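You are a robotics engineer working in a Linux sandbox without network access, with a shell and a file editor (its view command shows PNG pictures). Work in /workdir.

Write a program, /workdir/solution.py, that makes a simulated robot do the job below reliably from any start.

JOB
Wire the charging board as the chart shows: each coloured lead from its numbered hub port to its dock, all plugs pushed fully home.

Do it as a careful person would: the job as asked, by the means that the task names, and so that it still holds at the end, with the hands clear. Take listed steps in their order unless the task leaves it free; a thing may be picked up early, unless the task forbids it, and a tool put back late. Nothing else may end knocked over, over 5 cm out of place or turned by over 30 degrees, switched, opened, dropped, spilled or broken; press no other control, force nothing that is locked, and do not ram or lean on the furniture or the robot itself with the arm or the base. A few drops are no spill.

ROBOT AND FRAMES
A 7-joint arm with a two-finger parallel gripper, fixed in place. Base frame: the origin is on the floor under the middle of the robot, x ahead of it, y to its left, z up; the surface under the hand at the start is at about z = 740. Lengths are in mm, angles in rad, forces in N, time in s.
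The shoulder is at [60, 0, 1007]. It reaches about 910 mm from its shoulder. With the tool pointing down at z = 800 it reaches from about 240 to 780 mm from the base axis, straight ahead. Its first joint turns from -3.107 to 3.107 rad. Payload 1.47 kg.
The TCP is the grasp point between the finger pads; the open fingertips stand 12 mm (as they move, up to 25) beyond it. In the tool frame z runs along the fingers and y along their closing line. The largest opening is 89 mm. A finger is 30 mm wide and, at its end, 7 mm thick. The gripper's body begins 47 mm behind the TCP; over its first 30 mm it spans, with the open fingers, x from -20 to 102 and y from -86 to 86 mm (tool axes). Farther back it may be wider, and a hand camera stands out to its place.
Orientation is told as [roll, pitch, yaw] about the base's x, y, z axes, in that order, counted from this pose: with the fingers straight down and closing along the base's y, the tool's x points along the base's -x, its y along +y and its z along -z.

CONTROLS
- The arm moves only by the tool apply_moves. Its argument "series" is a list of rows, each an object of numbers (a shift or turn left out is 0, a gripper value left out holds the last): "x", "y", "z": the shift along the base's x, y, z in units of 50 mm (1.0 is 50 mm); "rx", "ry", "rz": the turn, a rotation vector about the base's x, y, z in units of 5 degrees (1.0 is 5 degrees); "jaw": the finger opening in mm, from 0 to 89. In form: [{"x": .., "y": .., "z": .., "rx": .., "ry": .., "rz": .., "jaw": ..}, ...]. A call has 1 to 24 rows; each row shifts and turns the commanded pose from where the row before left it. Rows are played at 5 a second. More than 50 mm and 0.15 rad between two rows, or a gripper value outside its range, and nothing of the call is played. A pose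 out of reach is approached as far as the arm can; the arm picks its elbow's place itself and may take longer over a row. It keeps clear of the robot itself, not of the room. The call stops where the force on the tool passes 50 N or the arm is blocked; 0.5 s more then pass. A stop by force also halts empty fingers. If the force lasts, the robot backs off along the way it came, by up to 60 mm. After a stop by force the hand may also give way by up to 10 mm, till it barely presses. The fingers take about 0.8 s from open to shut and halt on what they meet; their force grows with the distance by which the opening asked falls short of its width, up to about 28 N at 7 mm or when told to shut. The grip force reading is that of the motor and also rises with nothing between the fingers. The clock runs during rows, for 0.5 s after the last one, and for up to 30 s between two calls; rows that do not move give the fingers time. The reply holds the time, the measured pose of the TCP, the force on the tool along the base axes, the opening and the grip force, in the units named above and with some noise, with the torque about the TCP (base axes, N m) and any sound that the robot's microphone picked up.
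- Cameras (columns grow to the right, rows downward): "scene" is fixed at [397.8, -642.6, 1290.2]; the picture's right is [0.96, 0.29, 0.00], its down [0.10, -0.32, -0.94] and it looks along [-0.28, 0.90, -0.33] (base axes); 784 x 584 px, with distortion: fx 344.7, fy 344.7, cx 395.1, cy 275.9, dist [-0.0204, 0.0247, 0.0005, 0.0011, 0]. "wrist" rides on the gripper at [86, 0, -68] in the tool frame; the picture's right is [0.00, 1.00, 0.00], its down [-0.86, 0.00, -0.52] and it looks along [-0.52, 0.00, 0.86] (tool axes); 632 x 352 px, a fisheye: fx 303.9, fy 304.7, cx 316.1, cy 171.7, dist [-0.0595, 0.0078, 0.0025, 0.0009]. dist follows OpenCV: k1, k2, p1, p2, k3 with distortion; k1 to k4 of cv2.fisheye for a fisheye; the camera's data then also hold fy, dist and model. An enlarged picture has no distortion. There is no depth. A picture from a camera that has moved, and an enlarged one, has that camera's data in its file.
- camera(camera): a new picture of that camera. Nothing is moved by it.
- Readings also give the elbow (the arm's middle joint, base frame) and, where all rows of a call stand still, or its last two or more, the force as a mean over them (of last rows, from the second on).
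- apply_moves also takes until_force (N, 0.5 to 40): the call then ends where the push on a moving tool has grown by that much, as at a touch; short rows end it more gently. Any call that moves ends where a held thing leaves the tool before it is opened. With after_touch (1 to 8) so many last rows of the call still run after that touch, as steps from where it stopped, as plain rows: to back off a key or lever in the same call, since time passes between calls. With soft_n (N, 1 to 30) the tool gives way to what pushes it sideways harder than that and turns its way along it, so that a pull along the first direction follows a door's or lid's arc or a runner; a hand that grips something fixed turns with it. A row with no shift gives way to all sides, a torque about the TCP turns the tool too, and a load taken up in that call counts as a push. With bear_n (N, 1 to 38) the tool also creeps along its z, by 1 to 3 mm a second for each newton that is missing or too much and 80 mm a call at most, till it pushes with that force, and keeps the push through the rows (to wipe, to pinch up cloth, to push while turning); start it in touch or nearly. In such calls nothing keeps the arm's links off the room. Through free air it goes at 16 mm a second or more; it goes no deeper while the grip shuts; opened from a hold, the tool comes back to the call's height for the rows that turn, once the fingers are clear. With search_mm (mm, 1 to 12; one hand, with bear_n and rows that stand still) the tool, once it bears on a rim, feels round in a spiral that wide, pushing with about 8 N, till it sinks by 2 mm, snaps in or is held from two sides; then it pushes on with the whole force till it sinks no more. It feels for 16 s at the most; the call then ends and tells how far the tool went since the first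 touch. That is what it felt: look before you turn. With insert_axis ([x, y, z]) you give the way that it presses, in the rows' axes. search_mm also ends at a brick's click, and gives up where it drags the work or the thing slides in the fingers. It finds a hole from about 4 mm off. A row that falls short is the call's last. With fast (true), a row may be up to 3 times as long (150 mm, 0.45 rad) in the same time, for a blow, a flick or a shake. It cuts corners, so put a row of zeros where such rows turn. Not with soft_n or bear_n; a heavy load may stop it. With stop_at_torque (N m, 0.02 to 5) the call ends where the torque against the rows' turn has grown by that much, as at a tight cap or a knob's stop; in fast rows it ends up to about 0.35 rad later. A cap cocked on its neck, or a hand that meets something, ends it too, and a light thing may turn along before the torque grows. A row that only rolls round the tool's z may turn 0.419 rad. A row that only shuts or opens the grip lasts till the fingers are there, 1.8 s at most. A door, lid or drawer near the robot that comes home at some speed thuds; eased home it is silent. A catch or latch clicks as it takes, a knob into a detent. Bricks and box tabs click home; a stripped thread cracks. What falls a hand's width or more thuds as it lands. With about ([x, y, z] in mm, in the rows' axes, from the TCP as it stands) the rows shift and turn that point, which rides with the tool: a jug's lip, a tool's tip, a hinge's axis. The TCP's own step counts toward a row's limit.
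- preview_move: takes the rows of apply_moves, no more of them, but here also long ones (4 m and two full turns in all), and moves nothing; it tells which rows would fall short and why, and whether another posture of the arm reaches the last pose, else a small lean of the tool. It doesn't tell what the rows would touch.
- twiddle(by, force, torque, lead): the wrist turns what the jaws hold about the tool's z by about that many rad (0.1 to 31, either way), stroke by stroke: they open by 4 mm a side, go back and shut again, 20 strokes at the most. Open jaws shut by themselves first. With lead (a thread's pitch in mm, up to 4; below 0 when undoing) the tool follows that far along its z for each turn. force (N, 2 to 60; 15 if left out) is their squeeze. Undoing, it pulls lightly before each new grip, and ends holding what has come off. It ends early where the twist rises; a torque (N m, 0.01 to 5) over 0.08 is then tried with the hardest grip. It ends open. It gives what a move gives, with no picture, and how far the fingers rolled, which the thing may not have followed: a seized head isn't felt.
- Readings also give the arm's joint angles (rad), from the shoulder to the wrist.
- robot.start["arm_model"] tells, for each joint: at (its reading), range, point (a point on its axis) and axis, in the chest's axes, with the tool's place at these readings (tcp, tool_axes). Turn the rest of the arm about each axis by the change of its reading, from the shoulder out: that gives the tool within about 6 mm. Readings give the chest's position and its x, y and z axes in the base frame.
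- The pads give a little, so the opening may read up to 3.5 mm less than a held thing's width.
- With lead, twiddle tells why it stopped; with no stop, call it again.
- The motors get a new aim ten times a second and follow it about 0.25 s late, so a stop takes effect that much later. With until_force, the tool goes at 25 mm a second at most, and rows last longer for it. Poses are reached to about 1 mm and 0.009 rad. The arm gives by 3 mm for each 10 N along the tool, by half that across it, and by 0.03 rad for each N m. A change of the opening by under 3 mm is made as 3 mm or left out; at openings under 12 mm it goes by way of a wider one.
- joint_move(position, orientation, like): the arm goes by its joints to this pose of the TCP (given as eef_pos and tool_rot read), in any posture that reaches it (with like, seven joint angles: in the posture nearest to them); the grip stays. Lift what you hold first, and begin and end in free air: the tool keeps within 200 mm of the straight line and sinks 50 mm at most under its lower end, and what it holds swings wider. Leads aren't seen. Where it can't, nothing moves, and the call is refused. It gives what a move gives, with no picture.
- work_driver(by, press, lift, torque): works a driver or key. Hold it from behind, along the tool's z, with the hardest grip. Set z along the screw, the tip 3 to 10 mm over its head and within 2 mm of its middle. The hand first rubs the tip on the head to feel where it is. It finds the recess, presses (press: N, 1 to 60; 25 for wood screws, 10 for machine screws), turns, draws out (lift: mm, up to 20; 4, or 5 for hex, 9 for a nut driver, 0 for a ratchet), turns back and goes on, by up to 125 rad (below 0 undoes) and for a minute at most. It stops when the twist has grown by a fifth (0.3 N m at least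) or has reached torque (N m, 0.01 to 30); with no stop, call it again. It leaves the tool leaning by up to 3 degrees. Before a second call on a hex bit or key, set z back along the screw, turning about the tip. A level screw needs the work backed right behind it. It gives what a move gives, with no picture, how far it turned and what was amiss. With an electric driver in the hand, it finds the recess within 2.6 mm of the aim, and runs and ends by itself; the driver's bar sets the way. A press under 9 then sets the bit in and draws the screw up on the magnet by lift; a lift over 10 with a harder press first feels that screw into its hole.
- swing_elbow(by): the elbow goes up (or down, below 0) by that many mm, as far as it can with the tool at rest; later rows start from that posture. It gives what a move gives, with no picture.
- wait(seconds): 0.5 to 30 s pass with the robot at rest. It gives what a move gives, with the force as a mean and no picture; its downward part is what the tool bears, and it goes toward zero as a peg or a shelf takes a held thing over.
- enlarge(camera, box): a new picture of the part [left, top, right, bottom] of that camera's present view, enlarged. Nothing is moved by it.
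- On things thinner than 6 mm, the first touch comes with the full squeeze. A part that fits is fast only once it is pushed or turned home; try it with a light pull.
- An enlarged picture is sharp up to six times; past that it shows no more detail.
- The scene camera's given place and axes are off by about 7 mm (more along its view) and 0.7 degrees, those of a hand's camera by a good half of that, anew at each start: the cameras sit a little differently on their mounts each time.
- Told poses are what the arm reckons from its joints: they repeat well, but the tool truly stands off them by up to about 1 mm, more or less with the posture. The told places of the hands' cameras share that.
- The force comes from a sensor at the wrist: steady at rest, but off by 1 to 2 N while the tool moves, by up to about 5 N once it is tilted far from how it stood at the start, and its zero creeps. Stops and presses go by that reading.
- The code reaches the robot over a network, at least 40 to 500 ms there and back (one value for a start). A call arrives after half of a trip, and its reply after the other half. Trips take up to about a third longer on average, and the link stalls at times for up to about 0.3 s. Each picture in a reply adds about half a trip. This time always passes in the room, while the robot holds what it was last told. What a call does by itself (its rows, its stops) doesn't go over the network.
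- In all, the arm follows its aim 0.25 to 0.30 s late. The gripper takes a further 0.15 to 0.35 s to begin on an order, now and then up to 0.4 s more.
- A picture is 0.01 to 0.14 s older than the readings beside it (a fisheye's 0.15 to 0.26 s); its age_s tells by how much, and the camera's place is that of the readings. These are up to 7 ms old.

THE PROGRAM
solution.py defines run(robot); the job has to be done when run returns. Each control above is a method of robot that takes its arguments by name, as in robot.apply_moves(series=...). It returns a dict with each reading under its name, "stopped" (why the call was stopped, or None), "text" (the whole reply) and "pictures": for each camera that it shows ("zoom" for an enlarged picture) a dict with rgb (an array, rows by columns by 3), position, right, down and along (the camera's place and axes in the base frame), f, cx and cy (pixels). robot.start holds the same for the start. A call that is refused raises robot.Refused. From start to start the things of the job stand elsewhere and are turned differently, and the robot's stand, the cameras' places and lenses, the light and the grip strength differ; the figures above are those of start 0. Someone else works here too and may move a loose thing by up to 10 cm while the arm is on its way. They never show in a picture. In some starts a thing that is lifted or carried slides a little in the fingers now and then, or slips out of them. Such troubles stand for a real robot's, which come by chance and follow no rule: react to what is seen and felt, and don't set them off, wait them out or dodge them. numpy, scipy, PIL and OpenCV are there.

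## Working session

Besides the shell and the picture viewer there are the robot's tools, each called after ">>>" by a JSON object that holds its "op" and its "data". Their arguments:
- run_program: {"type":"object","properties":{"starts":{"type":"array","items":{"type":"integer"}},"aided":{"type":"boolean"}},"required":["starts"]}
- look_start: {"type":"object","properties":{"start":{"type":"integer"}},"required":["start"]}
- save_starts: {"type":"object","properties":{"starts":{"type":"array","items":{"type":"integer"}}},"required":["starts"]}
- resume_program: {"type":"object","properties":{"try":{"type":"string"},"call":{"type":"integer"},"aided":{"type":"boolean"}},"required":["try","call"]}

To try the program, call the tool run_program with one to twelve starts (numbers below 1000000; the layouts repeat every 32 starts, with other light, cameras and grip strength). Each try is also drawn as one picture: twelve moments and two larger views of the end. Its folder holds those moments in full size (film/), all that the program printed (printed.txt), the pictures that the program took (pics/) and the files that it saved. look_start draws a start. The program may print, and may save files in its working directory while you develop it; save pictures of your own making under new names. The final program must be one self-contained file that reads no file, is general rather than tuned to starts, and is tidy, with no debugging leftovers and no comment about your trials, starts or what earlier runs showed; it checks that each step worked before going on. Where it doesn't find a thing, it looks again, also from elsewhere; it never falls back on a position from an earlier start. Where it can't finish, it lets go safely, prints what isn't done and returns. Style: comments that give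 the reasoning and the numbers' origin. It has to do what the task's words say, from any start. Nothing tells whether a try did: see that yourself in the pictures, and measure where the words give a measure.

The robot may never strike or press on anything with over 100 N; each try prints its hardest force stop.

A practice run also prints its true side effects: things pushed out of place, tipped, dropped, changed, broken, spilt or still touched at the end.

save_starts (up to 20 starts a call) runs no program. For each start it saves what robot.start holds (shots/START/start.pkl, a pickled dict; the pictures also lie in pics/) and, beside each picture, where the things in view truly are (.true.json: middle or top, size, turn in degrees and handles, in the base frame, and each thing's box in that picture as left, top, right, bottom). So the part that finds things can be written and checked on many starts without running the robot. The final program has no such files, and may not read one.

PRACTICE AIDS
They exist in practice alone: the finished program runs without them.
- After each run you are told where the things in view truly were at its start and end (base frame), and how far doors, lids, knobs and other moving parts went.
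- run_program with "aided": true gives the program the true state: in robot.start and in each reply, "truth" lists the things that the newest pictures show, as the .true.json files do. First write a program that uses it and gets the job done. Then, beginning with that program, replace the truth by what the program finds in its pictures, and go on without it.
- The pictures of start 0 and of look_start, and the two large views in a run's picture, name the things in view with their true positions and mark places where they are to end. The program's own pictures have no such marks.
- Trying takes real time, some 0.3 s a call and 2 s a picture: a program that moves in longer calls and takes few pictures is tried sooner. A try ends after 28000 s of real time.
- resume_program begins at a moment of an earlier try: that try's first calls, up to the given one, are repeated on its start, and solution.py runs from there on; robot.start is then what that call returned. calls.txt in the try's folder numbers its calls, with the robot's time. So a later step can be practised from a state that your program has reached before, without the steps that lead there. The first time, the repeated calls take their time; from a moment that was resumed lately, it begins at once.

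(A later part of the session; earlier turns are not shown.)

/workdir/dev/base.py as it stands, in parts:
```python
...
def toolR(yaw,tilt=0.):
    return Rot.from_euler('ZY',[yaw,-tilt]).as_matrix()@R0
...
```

View /workdir/dev/v.jpg

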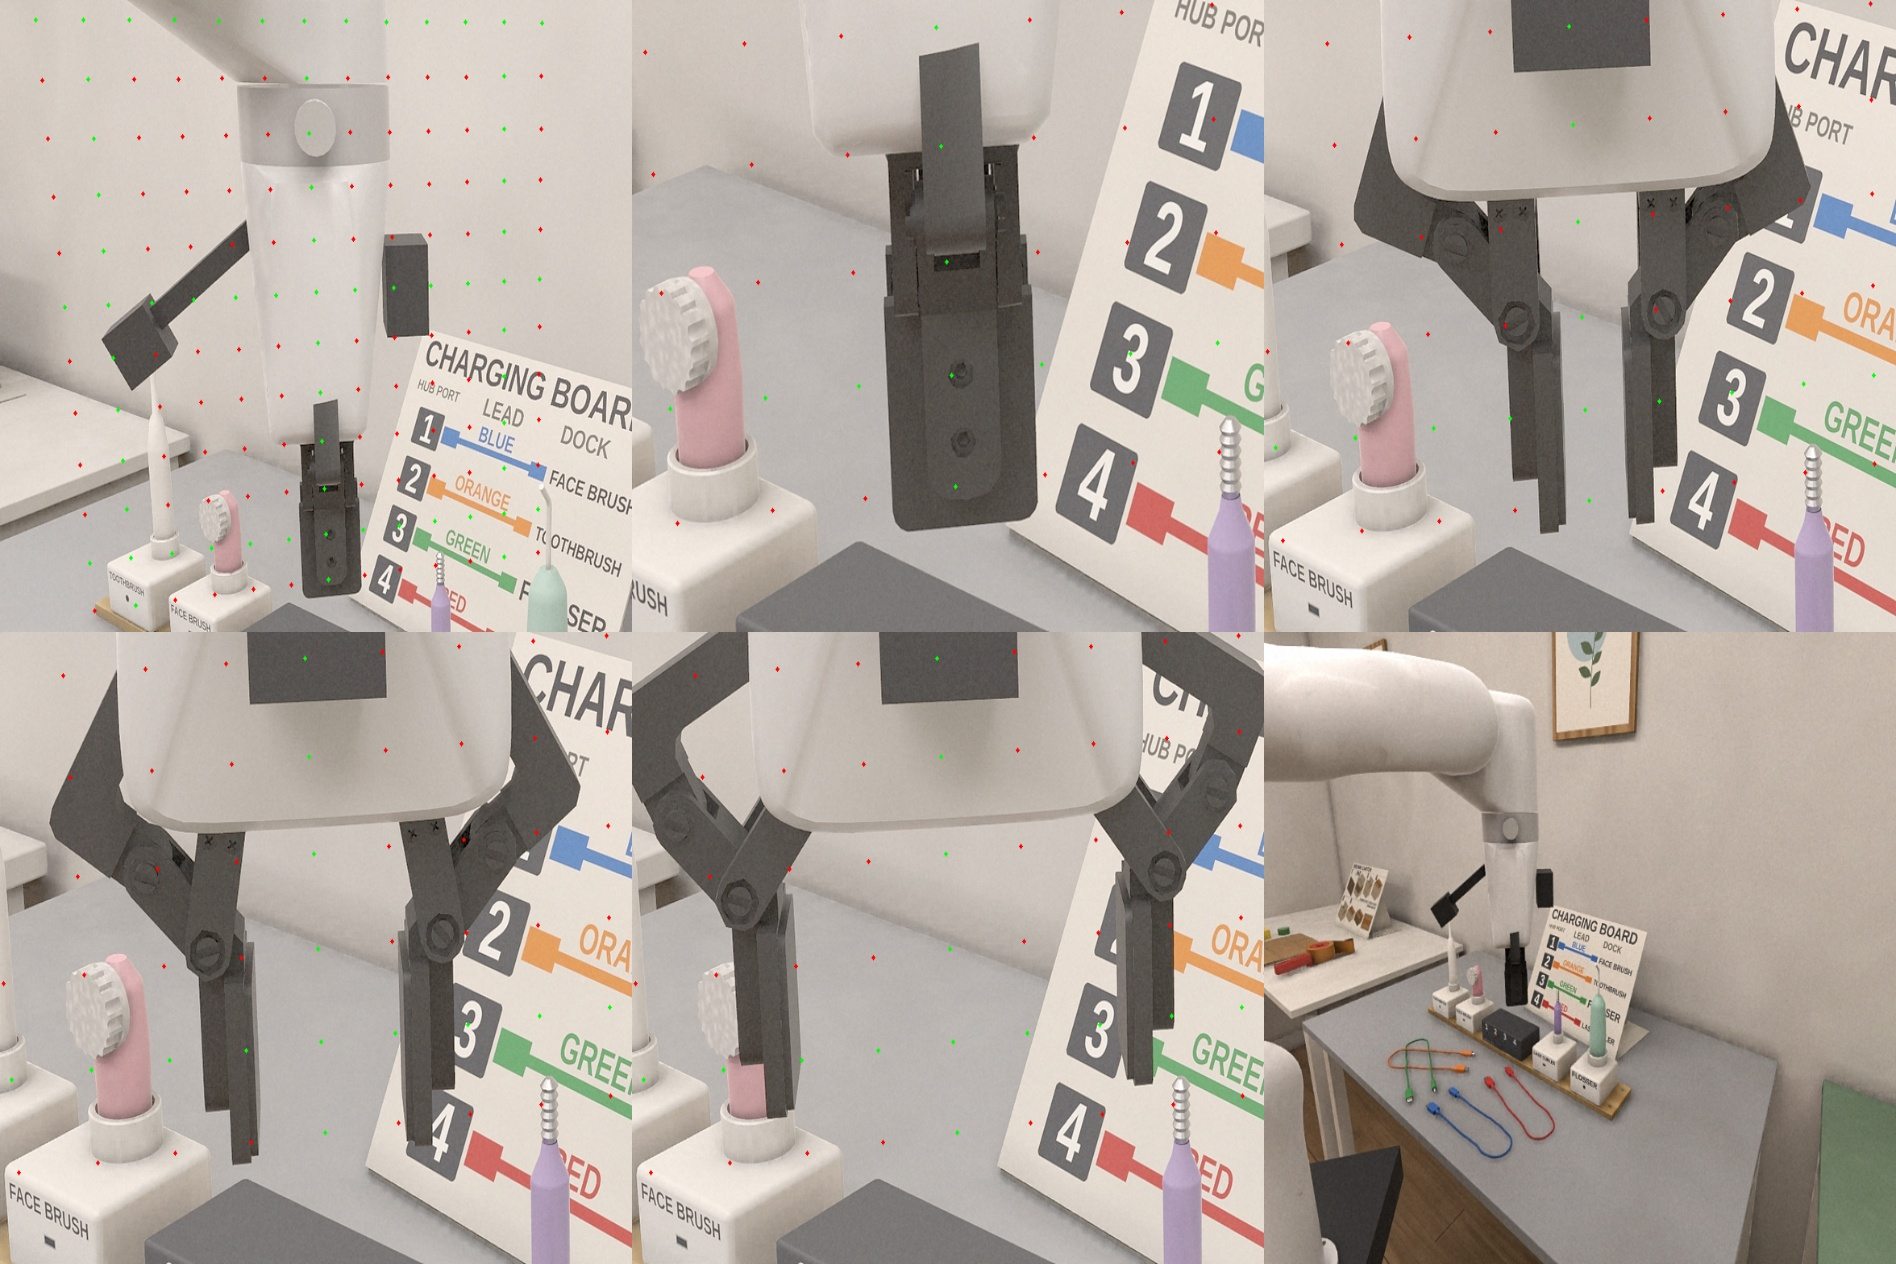

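```bash
cd /workdir; cat > dev/kin.py <<'E'
import numpy as np,pickle,json
from scipy.spatial.transform import Rotation as Rot
from scipy.optimize import least_squares
exec(open('dev/base.py').read())
st=pickle.load(open('shots/0/start.pkl','rb')); M=st['arm_model']
at=np.array(M['at']); pts=np.array(M['point'])+[0,0,1007]; ax=np.array(M['axis']); ax/=np.linalg.norm(ax,axis=1)[:,None]
rng=np.array(M['range'])
def fk(q):
    R=np.eye(3); t=np.zeros(3); P=[]
    for i in range(7):
        P.append(R@pts[i]+t)
        Ri=Rot.from_rotvec(ax[i]*(q[i]-at[i])).as_matrix()
        t=t+R@(pts[i]-Ri@pts[i]); R=R@Ri
    return R@(np.array(M['tcp'])+[0,0,1007])+t, R@np.array(M['tool_axes']).T, np.array(P)
def ik(p,R,q0,lim=True,w3=1):
    def res(q):
        a,B,P=fk(q)
        return np.r_[(a-p),300*Rot.from_matrix(B@R.T).as_rotvec(),w3*q[2]*.3]
    lo=rng[:,0]+.03; hi=rng[:,1]-.03
    if not lim: lo[6]=-9; hi[6]=9
    r=least_squares(res,np.clip(q0,lo+1e-3,hi-1e-3),bounds=(lo,hi))
    return r.x,np.abs(r.fun[:6]).max()
def boards():
    off={'travel toothbrush':-300,'face brush':-170,'lash curler':170,'water flosser':300}; B={}
    for s in range(32):
        for cam in('scene','wrist'):
            for t in json.load(open(f'shots/{s}/pics/000_{cam}.true.json'))['things']:
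                if t['name'] in off:
                    y=np.radians(t['yaw']); u=np.array([np.cos(y),np.sin(y),0])
                    B[s]=(np.array(t['centre'])*[1,1,0]-u*off[t['name']],u,np.array([-u[1],u[0],0]),y+np.pi/2)
    return B
if __name__=='__main__':
    np.set_printoptions(precision=2,suppress=True,linewidth=200)
    for s,(c,u,n,yaw) in boards().items():
        out=[]
        for o,t in((-300,.2),(-170,.2),(-60,0),(60,0),(170,.2),(300,.2)):
            p=c+u*o-n*70+Z*798; az=np.arctan2(p[1],p[0]-60)
            q,e=ik(p,toolR(yaw,t),np.array([az,.3,0,2,0,1,az-np.pi-yaw]),False)
            out.append(q[6])
        q,e=ik(p,toolR(yaw,t),q,True)
        print(s,c[:2].round(),round(np.degrees(yaw)),np.array(out),'flosser on - branch',q,fk(q)[2][3].round(),round(e,1))
E
python3 dev/kin.py
```

```text
0 [517. 432.] 42 [-2.48 -2.7  -3.01 -3.22 -3.52 -3.76] flosser on - branch [-0.65  1.13  1.21  1.66 -1.15  1.01 -3.02] [ 306. -127. 1116.] 0.0
1 [448. 506.] 41 [-2.35 -2.5  -2.82 -3.02 -3.25 -3.56] flosser on - branch [-0.33  0.66  0.78  1.93 -0.67  0.61 -3.02] [ 270.  -33. 1215.] 0.0
2 [429. 492.] 42 [-2.32 -2.48 -2.82 -3.03 -3.28 -3.6 ] flosser on - branch [-0.41  0.64  0.84  2.   -0.7   0.6  -3.02] [ 262.  -45. 1221.] 0.0
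3 [446. 531.] 42 [-2.37 -2.51 -2.81 -3.01 -3.23 -3.52] flosser on - branch [-0.23  0.68  0.73  1.87 -0.64  0.63 -3.02] [ 277.  -14. 1210.] 0.0
4 [546. 504.] 49 [-2.64 -2.87 -3.1  -3.29 -3.55 -3.74] flosser on - branch [-0.37  1.52  1.54  1.28 -1.57  1.34 -3.02] [ 352.  -58. 1021.] 18.4
5 [361. 529.] 47 [-2.29 -2.43 -2.78 -2.99 -3.23 -3.57] flosser on - branch [-0.28  0.56  0.8   2.08 -0.64  0.54 -3.02] [ 250.  -15. 1235.] 0.0
6 [572. 410.] 40 [-2.56 -2.79 -3.06 -3.27 -3.55 -3.77] flosser on - branch [-0.66  1.54  1.58  1.46 -1.57  1.38 -3.02] [ 323. -139. 1017.] 4.1
7 [471. 468.] 41 [-2.38 -2.56 -2.89 -3.1  -3.37 -3.66] flosser on - branch [-0.51  0.78  0.93  1.88 -0.82  0.71 -3.02] [ 279.  -74. 1194.] 0.0
9 [413. 486.] 43 [-2.3  -2.47 -2.82 -3.04 -3.3  -3.63] flosser on - branch [-0.46  0.63  0.88  2.05 -0.72  0.59 -3.02] [ 256.  -51. 1225.] 0.0
10 [457. 512.] 47 [-2.45 -2.64 -2.94 -3.14 -3.41 -3.67] flosser on - branch [-0.4   0.93  1.    1.7  -0.93  0.84 -3.02] [ 310.  -57. 1159.] 0.0
11 [628. 423.] 41 [-2.68 -2.9  -3.13 -3.32 -3.57 -3.75] flosser on - branch [-0.5   1.51  1.53  1.25 -1.57  1.32 -3.02] [ 342.  -94. 1022.] 25.1
12 [388. 507.] 46 [-2.31 -2.47 -2.82 -3.04 -3.3  -3.62] flosser on - branch [-0.39  0.63  0.86  2.04 -0.72  0.59 -3.02] [ 260.  -38. 1224.] 0.0
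13 [497. 443.] 44 [-2.47 -2.69 -3.01 -3.22 -3.53 -3.77] flosser on - branch [-0.64  1.11  1.2   1.69 -1.15  0.99 -3.02] [ 307. -122. 1120.] 0.0
14 [509. 498.] 40 [-2.44 -2.6  -2.89 -3.09 -3.32 -3.59] flosser on - branch [-0.36  0.86  0.86  1.7  -0.8   0.77 -3.02] [ 302.  -49. 1174.] 0.0
15 [508. 457.] 47 [-2.54 -2.78 -3.06 -3.27 -3.57 -3.79] flosser on - branch [-0.59  1.54  1.59  1.52 -1.57  1.39 -3.02] [ 332. -120. 1016.] 2.5
16 [529. 407.] 43 [-2.52 -2.77 -3.07 -3.29 -3.61 -3.82] flosser on - branch [-0.73  1.54  1.59  1.59 -1.57  1.39 -3.02] [ 313. -157. 1016.] 2.5
17 [568. 362.] 38 [-2.54 -2.79 -3.08 -3.3  -3.61 -3.83] flosser on - branch [-0.81  1.54  1.59  1.57 -1.57  1.39 -3.02] [ 300. -176. 1017.] 4.9
18 [471. 549.] 47 [-2.48 -2.65 -2.93 -3.12 -3.35 -3.6 ] flosser on - branch [-0.26  0.97  0.95  1.57 -0.9   0.87 -3.02] [ 322.  -25. 1146.] 0.0
19 [567. 500.] 45 [-2.61 -2.82 -3.06 -3.24 -3.48 -3.68] flosser on - branch [-0.38  1.53  1.56  1.25 -1.57  1.36 -3.02] [ 351.  -60. 1019.] 10.6
20 [440. 540.] 46 [-2.41 -2.58 -2.87 -3.07 -3.31 -3.58] flosser on - branch [-0.26  0.8   0.84  1.77 -0.76  0.72 -3.02] [ 297.  -22. 1186.] 0.0
21 [428. 484.] 40 [-2.29 -2.44 -2.79 -3.   -3.24 -3.58] flosser on - branch [-0.42  0.58  0.81  2.07 -0.66  0.55 -3.02] [ 249.  -43. 1233.] 0.0
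23 [429. 537.] 46 [-2.39 -2.55 -2.86 -3.06 -3.29 -3.58] flosser on - branch [-0.26  0.76  0.82  1.82 -0.74  0.69 -3.02] [ 289.  -22. 1196.] 0.0
24 [359. 523.] 51 [-2.33 -2.5  -2.85 -3.07 -3.35 -3.66] flosser on - branch [-0.36  0.69  0.91  2.   -0.78  0.64 -3.02] [ 272.  -35. 1213.] 0.0
25 [480. 418.] 48 [-2.5  -2.77 -3.09 -3.32 -3.66 -3.88] flosser on - branch [-0.74  1.54  1.59  1.68 -1.57  1.39 -3.02] [ 311. -159. 1016.] 4.1
26 [420. 558.] 46 [-2.39 -2.53 -2.83 -3.02 -3.24 -3.53] flosser on - branch [-0.16  0.72  0.75  1.82 -0.67  0.66 -3.02] [ 285.   -1. 1202.] 0.0
27 [577. 346.] 38 [-2.56 -2.83 -3.12 -3.33 -3.65 -3.86] flosser on - branch [-0.82  1.53  1.57  1.56 -1.57  1.37 -3.02] [ 297. -179. 1020.] 11.3
28 [399. 576.] 48 [-2.39 -2.53 -2.82 -3.02 -3.23 -3.52] flosser on - branch [-0.1   0.72  0.73  1.81 -0.65  0.66 -3.02] [ 285.   12. 1202.] 0.0
29 [396. 598.] 51 [-2.44 -2.58 -2.86 -3.05 -3.27 -3.53] flosser on - branch [-0.07  0.82  0.78  1.68 -0.72  0.74 -3.02] [ 302.   21. 1180.] 0.0
31 [400. 587.] 49 [-2.41 -2.55 -2.84 -3.03 -3.24 -3.52] flosser on - branch [-0.08  0.76  0.74  1.76 -0.67  0.69 -3.02] [ 291.   17. 1193.] 0.0
```

```bash
cd /workdir; cat > dev/base2.py <<'E'
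import numpy as np, cv2, pickle, time
from scipy.spatial.transform import Rotation as Rot
np.set_printoptions(precision=2,suppress=True,linewidth=200)
R0=np.diag([-1.,1,-1]); Z=np.array([0,0,1.])
def rmat(rpy): return Rot.from_euler('xyz',rpy).as_matrix()@R0
def toolR(yaw,tilt=0.,roll=0.):
    return Rot.from_euler('ZXY',[yaw,roll,-tilt]).as_matrix()@R0
def azim(p): return np.arctan2(p[1],p[0]-60)
def hd(y): return np.array([np.cos(y),np.sin(y),0])
def proj(pic,P):
    d=np.atleast_2d(P)-pic['position']; x=d@pic['right']; y=d@pic['down']; z=d@pic['along']
    if pic.get('model')=='fisheye':
        r=np.hypot(x,y)+1e-12; t=np.arctan2(r,z); k=pic['dist']; td=t*(1+k[0]*t**2+k[1]*t**4+k[2]*t**6+k[3]*t**8)
        return np.c_[pic['cx']+pic['f']*td*x/r,pic['cy']+pic['fy']*td*y/r]
    return np.c_[pic['cx']+pic['f']*x/z,pic['cy']+pic.get('fy',pic['f'])*y/z]
class Arm:
    def __init__(s,robot):
        s.r=robot; s.last=robot.start
        if 'eef_pos' not in s.last: s.last=robot.wait(seconds=.5)
        s.sync(); s.w=None; s.verbose=True
    def sync(s):
        s.p=np.array(s.last['eef_pos'],float)
        y,r,t=Rot.from_matrix(rmat(s.last['tool_rot'])@R0).as_euler('ZXY')
        nom=azim(s.p)-np.pi-s.last['joint angles'][6]
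        s.o=np.array([y+2*np.pi*np.round((nom-y)/2/np.pi),-t,r])
    def branch(s,p,yaw,slack=.3):
        az=azim(p); c=[yaw+2*np.pi*k for k in range(-3,3) if -2*np.pi-slack<=yaw+2*np.pi*k-az<=slack]
        return min(c,key=lambda y:abs(y-s.o[0]))
    def go(s,p,yaw=None,tilt=None,roll=0.,jaw=None,step=40,ang=.14,still=0,slack=.3,**k):
        p=np.array(p,float)
        o=np.array([s.o[0] if yaw is None else s.branch(p,yaw,slack),s.o[1] if tilt is None else tilt,roll])
        n=int(max(1,np.ceil(np.linalg.norm(p-s.p)/step),np.ceil(np.linalg.norm(o-s.o)/ang)))
        rows=[]
        for i in range(n):
            w=np.degrees(Rot.from_matrix(toolR(*(s.o+(o-s.o)*(i+1)/n))@toolR(*(s.o+(o-s.o)*i/n)).T).as_rotvec())/5
            d=(p-s.p)/n/50
            rows.append(dict(zip(('x','y','z','rx','ry','rz'),map(float,np.r_[d,w]))))
        rows+=[{'x':0.} for _ in range(still)]
        if jaw is not None: rows[0]['jaw']=jaw
        for i in range(0,len(rows),24):
            s.last=s.r.apply_moves(series=rows[i:i+24],**k)
            if s.last['stopped']: break
        L=s.last
        if s.verbose: print('go',p.round(1),o,'->',np.array(L['eef_pos'])-p,L['tool_rot'],'F',L['force'],L.get('mean force'),'T',L['torque'],'w',L['grip_width'],L['finger_force'],L['stopped'],'j',L['joint angles'][4:],L['elbow'][2])
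        s.p=p; s.o=o
        if L['stopped'] or np.linalg.norm(p-L['eef_pos'])>8: s.sync(); print('   SYNC',L['text'].replace('\n','; '))
        return L
    def save(s,name,rep):
        rep=dict(rep); rep['state']=s.last
        pickle.dump(rep,open(f'{name}.pkl','wb'))
    def cam(s):
        if s.w is None:
            w=s.r.camera(camera='wrist')['pictures']['wrist']; s.w=(w,np.array(s.last['eef_pos']),rmat(s.last['tool_rot']))
        w,ps,Rs=s.w
        M=rmat(s.last['tool_rot'])@Rs.T
        pic=dict(w); pic['position']=s.last['eef_pos']+M@(w['position']-ps)
        for k in('right','down','along'): pic[k]=M@w[k]
        return pic
    def zoom(s,P,half,name):
        u,v=proj(s.cam(),P)[0]
        u=np.clip(u,half,632-half); hv=min(half,v,352-v)
        z=s.r.enlarge(camera='wrist',box=[float(x) for x in (u-half,v-hv,u+half,v+hv)])
        s.save(name,z); return z
    def szoom(s,P,half,name):
        u,v=proj(s.sc,P)[0]
        z=s.r.enlarge(camera='scene',box=[float(x) for x in (max(0,u-half),max(0,v-half),min(784,u+half),min(584,v+half))])
        s.save(name,z); return z
    def truth(s): return s.r.wait(seconds=.5)['truth']
def board(a):
    off={'travel toothbrush':-300,'face brush':-170,'lash curler':170,'water flosser':300}
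    T=[(off[t['name']],np.array(t['centre'])*[1,1,0]) for t in a.truth() if t['name'] in off]
    o=np.array([t[0] for t in T],float); P=np.array([t[1] for t in T])
    u=(P-P.mean(0)).T@(o-o.mean()); u/=np.linalg.norm(u); n=np.array([-u[1],u[0],0]); c=P.mean(0)-u*o.mean()
    print('board',c,np.degrees(np.arctan2(n[1],n[0])),len(T))
    return c,u,n,np.arctan2(n[1],n[0])
E
cat dev/base2.py > solution.py; cat >> solution.py <<'E'
def run(robot):
    a=Arm(robot)
    a.go([a.p[0],a.p[1],1120])
    a.go([280,230,1120],.4,0,still=2); a.save('top',robot.camera(camera='wrist'))
    c,u,n,yaw=board(a)
    pickle.dump((c,u,n,yaw),open('board.pkl','wb'))
    k=0
    def view(o,dy,tilt,back,z,half,roll=0):
        nonlocal k
        S=c+u*o-n*42+Z*778
        P=S-hd(yaw+dy)*back; P[2]=z
        a.go(P,yaw+dy,tilt,roll,still=3,slack=.15)
        a.zoom(S,half,f'v{k:02d}_{o}'); k+=1
    a.go(c-n*200+Z*1000,yaw-.3,.3)
    for o in(-300,-170):
        view(o,0,.5,90,830,70); view(o,-.4,.3,100,850,70)
    view(0,-.5,.5,90,830,110); view(0,-.2,.1,70,850,110);view(0,-.2,.6,60,830,130); view(0,-.3,.3,90,850,110,.3);view(0,-.3,.3,90,850,110,-.3)
    a.go(c-n*200+Z*900,yaw+.5,.3)
    view(0,.5,.5,90,830,110); view(0,.3,.1,70,850,110); view(0,.2,.5,60,830,130)
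    for o in(170,300):
        view(o,0,.5,90,830,70); view(o,.4,.3,100,850,70)
    for i,t in enumerate(a.truth()):
        if 'plug' in t['name'] and t['name'].split()[0] in('blue','green'):
            y=np.radians(t['yaw']+90); P=np.array(t['centre'])
            a.go([a.p[0],a.p[1],880],tilt=0)
            a.go(P+hd(y)*25+Z*90,y,0,still=3); a.zoom(P,55,f'p{i}')
E
```

```text
(no output)
```

>>> {"op": "run_program", "data": {"starts": [0,9,4], "aided": true}}

```text
start 0: the program ran to its end; ended at 78 s after 54 calls; force stops 0; side effects: none; picture: runs/008_start0/film.png
truly, at the start (base frame, mm): blue lead middle [528.0, 60.0, 743.0]; blue plug middle [402.0, 128.0, 745.0], turned 54.0 degrees; blue plug middle [454.0, 152.0, 745.0], turned 61.0 degrees; orange lead middle [287.0, 382.0, 743.0]; orange plug middle [340.0, 255.0, 745.0], turned -118.0 degrees; orange plug middle [368.0, 308.0, 746.0], turned -118.0 degrees; green lead middle [96.0, 504.0, 743.0]; green plug middle [193.0, 412.0, 745.0], turned -121.0 degrees; green plug middle [224.0, 464.0, 746.0], turned -121.0 degrees; red lead middle [548.0, 169.0, 744.0]; red plug middle [477.0, 269.0, 745.0], turned 18.0 degrees; red plug middle [525.0, 308.0, 745.0], turned 18.0 degrees; face brush middle [401.0, 556.0, 853.0], turned -48.0 degrees; travel toothbrush middle [316.0, 655.0, 915.0], turned -48.0 degrees
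truly, at the end (base frame, mm): blue lead middle [528.0, 60.0, 743.0]; blue plug middle [402.0, 128.0, 745.0], turned 54.0 degrees; blue plug middle [454.0, 152.0, 745.0], turned 61.0 degrees; orange lead middle [287.0, 382.0, 743.0]; orange plug middle [340.0, 255.0, 745.0], turned -118.0 degrees; orange plug middle [368.0, 308.0, 746.0], turned -118.0 degrees; green lead middle [96.0, 504.0, 743.0]; green plug middle [193.0, 412.0, 745.0], turned -121.0 degrees; green plug middle [224.0, 464.0, 746.0], turned -121.0 degrees; red lead middle [548.0, 169.0, 744.0]; red plug middle [477.0, 269.0, 745.0], turned 18.0 degrees; red plug middle [525.0, 308.0, 745.0], turned 18.0 degrees; face brush middle [401.0, 556.0, 853.0], turned -48.0 degrees; travel toothbrush middle [316.0, 655.0, 915.0], turned -48.0 degrees; wiring chart middle [635.0, 546.0, 873.0], turned -42.0 degrees; lash curler middle [630.0, 306.0, 864.0], turned -48.0 degrees
 [0.07, 0.681, 2.759] 1278.0
go [449.2 354.1 830. ] [-5.34  0.5   0.  ] -> [-1.42  0.18 -2.3 ] [-0.002, -0.503, 0.942] F [-0.3, 0.3, 0.1] [-0.27, 0.2, 0.31] T [-0.03, -0.03, -0.01] w 88.8 0.0 None j [0.641, 0.014, 2.344] 1279.0
go [533.  216.5 830. ] [-5.54  0.5   0.  ] -> [-0.99  0.52 -1.8 ] [0.002, -0.502, 0.74] F [-0.8, 0.3, -0.1] [-0.65, 0.13, 0.06] T [-0.03, -0.1, -0.03] w 88.8 0.1 None j [0.833, 0.082, 2.053] 1281.0
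go [557.7 186.3 850. ] [-5.14  0.3   0.  ] -> [-1.14  1.36 -2.5 ] [0.002, -0.3, 1.14] F [-0.1, 0.3, 0.0] [-0.15, 0.11, 0.0] T [-0.03, 0.0, 0.0] w 88.8 0.0 None j [0.365, 0.559, 2.011] 1277.9
go [620.8 120.6 830. ] [-5.54  0.5   0.  ] -> [-1.5   1.08 -2.  ] [0.0, -0.501, 0.742] F [-0.6, 0.3, 0.0] [-0.5, -0.08, 0.15] T [-0.02, -0.08, -0.02] w 88.8 0.0 None j [0.764, 0.274, 1.883] 1262.9
go [645.6  90.5 850. ] [-5.14  0.3   0.  ] -> [-0.65  1.22 -2.3 ] [0.005, -0.302, 1.143] F [0.1, 0.3, -0.2] [-0.1, 0.26, -0.15] T [-0.03, 0.01, 0.02] w 88.8 0.1 None j [0.367, 0.731, 1.819] 1248.1
go [645.6  90.5 880. ] [-5.14  0.    0.  ] -> [-0.75  0.52 -2.5 ] [0.002, 0.0, 1.141] F [0.3, 0.1, 0.0] None T [-0.02, 0.05, 0.0] w 88.8 0.0 None j [0.045, 1.014, 2.128] 1239.9
go [381.8 142.7 835. ] [-3.77  0.    0.  ] -> [-1.17  1.31 -2.3 ] [0.005, 0.0, 2.515] F [0.1, -0.1, 0.2] [-0.14, 0.0, 0.09] T [0.01, 0.03, 0.01] w 88.8 0.2 None j [0.028, 0.658, 1.03] 1305.1
go [381.8 142.7 880. ] [-3.77  0.    0.  ] -> [-1.37  1.31 -2.2 ] [0.003, 0.0, 2.513] F [0.0, -0.1, 0.0] None T [0.02, 0.0, 0.0] w 88.8 0.1 None j [0.04, 0.817, 1.019] 1302.9
go [432.1 164.1 835. ] [-3.65  0.    0.  ] -> [-1.33  1.18 -2.2 ] [0.001, 0.003, 2.637] F [-0.2, 0.0, 0.1] [0.29, 0.27, -0.11] T [0.0, -0.03, 0.01] w 88.8 0.2 None j [-0.007, 0.67, 0.932] 1299.0
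go [432.1 164.1 880. ] [-3.65  0.    0.  ] -> [-1.93  0.98 -1.8 ] [0.0, 0.003, 2.636] F [0.1, -0.2, -0.1] None T [0.02, 0.02, 0.0] w 88.8 0.0 None j [0.01, 0.812, 0.918] 1303.0
go [214.4 399.1 835. ] [-0.54  0.    0.  ] -> [-2.13  0.68 -3.2 ] [-0.005, 0.002, -0.539] F [0.3, 0.1, 0.0] [0.24, 0.07, 0.12] T [-0.02, 0.05, 0.0] w 88.8 0.0 None j [-0.056, 0.691, -1.354] 1294.9
go [214.4 399.1 880. ] [-0.54  0.    0.  ] -> [-2.03  0.48 -2.9 ] [0.0, 0.002, -0.539] F [0.1, 0.2, 0.0] None T [-0.04, 0.02, 0.0] w 88.8 0.1 None j [0.01, 0.82, -1.403] 1300.9
go [245.4 451.1 836. ] [-0.54  0.    0.  ] -> [-1.83  0.18 -3.3 ] [-0.002, 0.002, -0.539] F [0.1, 0.2, -0.2] [0.27, 0.53, -0.24] T [-0.03, 0.02, 0.01] w 88.8 0.1 None j [-0.157, 0.756, -1.306] 1277.0

start 9: the program ran to its end; ended at 72 s after 54 calls; force stops 0; side effects: none; picture: runs/008_start9/film.png
truly, at the start (base frame, mm): blue lead middle [488.0, 100.0, 743.0]; blue plug middle [366.0, 153.0, 745.0], turned 53.0 degrees; blue plug middle [403.0, 201.0, 745.0], turned 53.0 degrees; orange lead middle [156.0, 567.0, 743.0]; orange plug middle [247.0, 469.0, 745.0], turned -124.0 degrees; orange plug middle [281.0, 519.0, 746.0], turned -124.0 degrees; green lead middle [109.0, 407.0, 743.0]; green plug middle [214.0, 325.0, 745.0], turned -115.0 degrees; green plug middle [240.0, 379.0, 746.0], turned -115.0 degrees; red lead middle [484.0, 255.0, 743.0]; red plug middle [357.0, 284.0, 745.0], turned 70.0 degrees; red plug middle [379.0, 340.0, 745.0], turned 70.0 degrees; travel toothbrush middle [211.0, 707.0, 915.0], turned -47.0 degrees; face brush middle [297.0, 610.0, 853.0], turned -47.0 degrees
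truly, at the end (base frame, mm): blue lead middle [488.0, 100.0, 743.0]; blue plug middle [366.0, 153.0, 745.0], turned 53.0 degrees; blue plug middle [403.0, 201.0, 745.0], turned 53.0 degrees; orange lead middle [156.0, 567.0, 743.0]; orange plug middle [247.0, 469.0, 745.0], turned -124.0 degrees; orange plug middle [281.0, 519.0, 746.0], turned -124.0 degrees; green lead middle [109.0, 407.0, 743.0]; green plug middle [214.0, 325.0, 745.0], turned -115.0 degrees; green plug middle [240.0, 379.0, 746.0], turned -115.0 degrees; red lead middle [484.0, 255.0, 743.0]; red plug middle [357.0, 284.0, 745.0], turned 70.0 degrees; red plug middle [379.0, 340.0, 745.0], turned 70.0 degrees; face brush middle [297.0, 610.0, 853.0], turned -47.0 degrees; lash curler middle [533.0, 365.0, 864.0], turned -47.0 degrees; water flosser middle [622.0, 270.0, 907.0], turned -47.0 degrees; wiring chart middle [633.0, 562.0, 873.0], turned -53.0 degrees
2.66] 1271.0
go [351.4 411.4 830. ] [-5.33  0.5   0.  ] -> [-1.72  0.42 -2.4 ] [0.002, -0.5, 0.955] F [0.0, 0.0, -0.2] [0.0, -0.07, -0.01] T [0.01, -0.02, -0.02] w 88.8 0.1 None j [1.157, 0.061, 2.208] 1279.0
go [436.7 274.7 830. ] [-5.53  0.5   0.  ] -> [-1.83 -0.29 -2.6 ] [0.004, -0.503, 0.751] F [0.0, 0.2, -0.3] [0.14, -0.19, -0.22] T [-0.03, -0.02, -0.03] w 88.8 0.1 None j [1.342, 0.063, 1.881] 1291.0
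go [461.8 244.8 850. ] [-5.13  0.3   0.  ] -> [-1.12 -0.13 -2.5 ] [0.002, -0.297, 1.148] F [-0.2, -0.2, -0.1] [-0.02, -0.29, -0.11] T [0.02, -0.03, -0.02] w 88.8 0.1 None j [0.576, 0.485, 2.037] 1295.0
go [525.6 179.8 830. ] [-5.53  0.5   0.  ] -> [-1.61 -0.92 -2.6 ] [0.003, -0.503, 0.752] F [0.1, -0.4, 0.3] [0.06, -0.38, 0.04] T [0.02, 0.01, 0.0] w 88.8 0.1 None j [1.319, 0.33, 1.623] 1282.0
go [550.7 150.  850. ] [-5.13  0.3   0.  ] -> [-1.2  -0.46 -2.7 ] [-0.003, -0.302, 1.154] F [0.2, 0.1, 0.0] [-0.03, -0.12, -0.05] T [-0.03, 0.02, -0.01] w 88.8 0.1 None j [0.805, 0.716, 1.628] 1272.9
go [550.7 150.  880. ] [-5.13  0.    0.  ] -> [-0.9  -1.06 -2.3 ] [0.004, -0.002, 1.148] F [0.1, -0.3, 0.0] None T [0.04, 0.0, -0.01] w 88.8 0.1 None j [0.471, 0.976, 1.955] 1260.1
go [346. 168. 835.] [-3.79  0.    0.  ] -> [-1.53 -0.85 -2.7 ] [0.001, 0.004, 2.494] F [0.1, -0.2, 0.1] [0.0, 0.14, -0.07] T [0.02, 0.01, 0.0] w 88.8 0.0 None j [-0.485, 0.728, 1.543] 1289.9
go [346. 168. 880.] [-3.79  0.    0.  ] -> [-2.03 -0.75 -2.8 ] [0.0, 0.004, 2.494] F [0.1, -0.2, 0.0] None T [0.01, 0.01, -0.01] w 88.8 0.1 None j [-0.504, 0.92, 1.58] 1278.1
go [383. 216. 835.] [-3.79  0.    0.  ] -> [-2.03 -0.15 -2.5 ] [0.004, -0.002, 2.496] F [0.1, -0.1, 0.1] [0.41, 0.41, -0.09] T [0.01, 0.01, 0.0] w 88.8 0.1 None j [-0.141, 0.672, 1.342] 1301.1
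go [383. 216. 880.] [-3.79  0.    0.  ] -> [-1.43 -0.25 -2.1 ] [0.0, -0.002, 2.496] F [0.3, -0.2, -0.2] None T [0.03, 0.04, 0.0] w 88.8 0.0 None j [-0.321, 0.848, 1.485] 1295.9
go [236.7 314.4 835. ] [-0.44  0.    0.  ] -> [-1.36 -0.63 -3.1 ] [0.002, -0.002, -0.44] F [-0.2, -0.3, 0.3] [-0.04, -0.38, 0.15] T [0.04, -0.03, 0.0] w 88.8 0.1 None j [-0.892, 0.953, -0.977] 1237.1
go [236.7 314.4 880. ] [-0.44  0.    0.  ] -> [-1.46 -0.93 -2.1 ] [0.003, 0.0, -0.44] F [0.3, 0.1, 0.5] None T [-0.03, 0.02, -0.01] w 88.8 0.1 None j [-0.803, 1.087, -1.014] 1235.0
go [262.7 368.4 836. ] [-0.44  0.    0.  ] -> [-1.06 -0.63 -3.5 ] [0.002, -0.002, -0.44] F [0.1, -0.3, 0.0] [0.34, 0.29, -0.25] T [0.05, 0.02, 0.0] w 88.8 0.1 None j [-0.841, 0.942, -1.019] 1239.0

start 4: the program crashed; ended at 4 s after 4 calls; force stops 0; side effects: none; picture: runs/008_start4/film.png
truly, at the start (base frame, mm): blue lead middle [472.0, 214.0, 743.0]; blue plug middle [369.0, 298.0, 745.0], turned 38.0 degrees; blue plug middle [417.0, 334.0, 745.0], turned 38.0 degrees; orange lead middle [310.0, 588.0, 743.0]; orange plug middle [377.0, 482.0, 745.0], turned -147.0 degrees; orange plug middle [427.0, 514.0, 746.0], turned -147.0 degrees; green lead middle [145.0, 479.0, 743.0]; green plug middle [230.0, 375.0, 745.0], turned -128.0 degrees; green plug middle [267.0, 422.0, 746.0], turned -128.0 degrees; red lead middle [607.0, 197.0, 743.0]; red plug middle [512.0, 290.0, 745.0], turned 33.0 degrees; red plug middle [562.0, 321.0, 745.0], turned 33.0 degrees; lash curler middle [674.0, 392.0, 864.0], turned -41.0 degrees
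truly, at the end (base frame, mm): blue lead middle [472.0, 214.0, 743.0]; blue plug middle [369.0, 298.0, 745.0], turned 38.0 degrees; blue plug middle [417.0, 334.0, 745.0], turned 38.0 degrees; orange lead middle [310.0, 588.0, 743.0]; orange plug middle [377.0, 482.0, 745.0], turned -147.0 degrees; orange plug middle [427.0, 514.0, 746.0], turned -147.0 degrees; green lead middle [145.0, 479.0, 743.0]; green plug middle [230.0, 375.0, 745.0], turned -128.0 degrees; green plug middle [267.0, 422.0, 746.0], turned -128.0 degrees; red lead middle [607.0, 197.0, 743.0]; red plug middle [512.0, 290.0, 745.0], turned 33.0 degrees; red plug middle [562.0, 321.0, 745.0], turned 33.0 degrees
go [ 380.7  231.  1120. ] [-0. -0.  0.] -> [ 0.  -0.4 -0.2] [0.0, 0.0, 0.0] F [0.0, -0.2, -0.1] None T [0.03, 0.0, 0.0] w 88.8 0.1 None j [-0.058, 1.531, -2.464] 1303.2
go [ 280.  230. 1120.] [0.4 0.  0. ] -> [-0.6  0.   0. ] [0.0, 0.0, 0.401] F [0.2, -0.3, -0.3] [-0.25, -0.42, -0.23] T [0.07, 0.04, -0.01] w 88.8 0.1 None j [-0.061, 1.578, -2.667] 1286.9
solution.py:73: RuntimeWarning: Mean of empty slice.
  u=(P-P.mean(0)).T@(o-o.mean()); u/=np.linalg.norm(u); n=np.array([-u[1],u[0],0]); c=P.mean(0)-u*o.mean()
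  ret = ret.dtype.type(ret / rcount)
solution.py:73: RuntimeWarning: invalid value encountered in scalar divide
  u=(P-P.mean(0)).T@(o-o.mean()); u/=np.linalg.norm(u); n=np.array([-u[1],u[0],0]); c=P.mean(0)-u*o.mean()
Traceback (most recent call last):
  File "solution.py", line 80, in run
    c,u,n,yaw=board(a)
              ~~~~~^^^
  File "solution.py", line 73, in board
    u=(P-P.mean(0)).T@(o-o.mean()); u/=np.linalg.norm(u); n=np.array([-u[1],u[0],0]); c=P.mean(0)-u*o.mean()
                                                                       ~^^^
IndexError: invalid index to scalar variable.
```

```bash
cd /workdir; cut -c1-100 runs/008_start0/printed.txt | head -22; python3 -c "
import cv2,numpy as np,pickle,glob
fs=sorted(glob.glob('runs/008_start0/v*.pkl'))
ims=[cv2.resize(pickle.load(open(f,'rb'))['pictures']['zoom']['rgb'][::-1,::-1,::-1],(380,380),interpolation=cv2.INTER_AREA) for f in fs]
while len(ims)%5: ims.append(ims[0]*0)
cv2.imwrite('dev/v.jpg',np.vstack([np.hstack(ims[i:i+5]) for i in range(0,len(ims),5)]))
fs=sorted(glob.glob('runs/008_start0/p*.pkl'))
ims=[cv2.resize(pickle.load(open(f,'rb'))['pictures']['zoom']['rgb'][::-1,::-1,::-1],(632,632),interpolation=cv2.INTER_AREA) for f in fs]
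cv2.imwrite('dev/v2.jpg',np.vstack([np.hstack(ims[i:i+2]) for i in range(0,len(ims),2)]))
"
```

```text
go [ 239.4  344.5 1120. ] [ 0. -0.  0.] -> [ 0.2 -0.2 -0.2] [0.0, 0.0, 0.0] F [-0.2, -0.1, 0.2] None
go [ 280.  230. 1120.] [0.4 0.  0. ] -> [ 0.3  0.  -0.1] [0.002, -0.002, 0.398] F [-0.2, 0.2, 0.1] [
board [515.5 431.    0. ] 42.489683977074954 2
go [ 368.   295.9 1000. ] [0.44 0.3  0.  ] -> [-0.22  0.09  1.1 ] [-0.005, -0.297, 0.442] F [-0.4, 0
go [215.5 563.1 830. ] [0.74 0.5  0.  ] -> [ 0.27  0.64 -0.6 ] [-0.004, -0.501, 0.747] F [-0.6, 0.3,
go [187.7 590.4 850. ] [0.34 0.3  0.  ] -> [ 0.53  0.35 -0.5 ] [0.0, -0.3, 0.344] F [-0.9, 0.1, 0.0]
go [303.3 467.2 830. ] [0.74 0.5  0.  ] -> [ 0.06  0.5  -0.1 ] [0.0, -0.501, 0.742] F [-0.9, 0.2, -0
go [275.5 494.5 850. ] [0.34 0.3  0.  ] -> [ 0.02  0.01 -0.3 ] [-0.001, -0.298, 0.338] F [-0.9, 0.1,
go [397.1 381.1 830. ] [0.24 0.5  0.  ] -> [-0.34  0.2   0.1 ] [0.002, -0.499, 0.246] F [-1.4, 0.3, 
go [424.5 366.5 850. ] [0.54 0.1  0.  ] -> [ 0.05  0.65 -0.1 ] [-0.002, -0.099, 0.541] F [0.0, 0.1, 
go [433.1 371.7 830. ] [0.54 0.6  0.  ] -> [-0.32  0.8   0.1 ] [0.004, -0.602, 0.541] F [-1.1, 0.4, 
go [403.2 364.2 850. ] [0.44 0.3  0.3 ] -> [-0.06  0.63 -0.5 ] [0.311, -0.283, 0.353] F [-0.2, 0.1, 
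go [403.2 364.2 850. ] [ 0.44  0.3  -0.3 ] -> [-0.06  0.53  0.5 ] [-0.309, -0.285, 0.533] F [-1.4, 0
go [368.  295.9 900. ] [-5.04  0.3   0.  ] -> [-0.92  0.09 -1.9 ] [0.002, -0.304, 1.241] F [0.0, 0.2
go [455.4 317.5 830. ] [-5.04  0.5   0.  ] -> [-1.43  0.84 -2.3 ] [0.0, -0.501, 1.241] F [0.1, 0.1, 
go [449.2 342.2 850. ] [-5.24  0.1   0.  ] -> [-0.89  0.39 -1.9 ] [-0.001, -0.099, 1.046] F [-0.1, -
go [449.2 354.1 830. ] [-5.34  0.5   0.  ] -> [-1.42  0.18 -2.3 ] [-0.002, -0.503, 0.942] F [-0.3, 0
go [533.  216.5 830. ] [-5.54  0.5   0.  ] -> [-0.99  0.52 -1.8 ] [0.002, -0.502, 0.74] F [-0.8, 0.3
go [557.7 186.3 850. ] [-5.14  0.3   0.  ] -> [-1.14  1.36 -2.5 ] [0.002, -0.3, 1.14] F [-0.1, 0.3, 
go [620.8 120.6 830. ] [-5.54  0.5   0.  ] -> [-1.5   1.08 -2.  ] [0.0, -0.501, 0.742] F [-0.6, 0.3,
go [645.6  90.5 850. ] [-5.14  0.3   0.  ] -> [-0.65  1.22 -2.3 ] [0.005, -0.302, 1.143] F [0.1, 0.3
go [645.6  90.5 880. ] [-5.14  0.    0.  ] -> [-0.75  0.52 -2.5 ] [0.002, 0.0, 1.141] F [0.3, 0.1, 0
```

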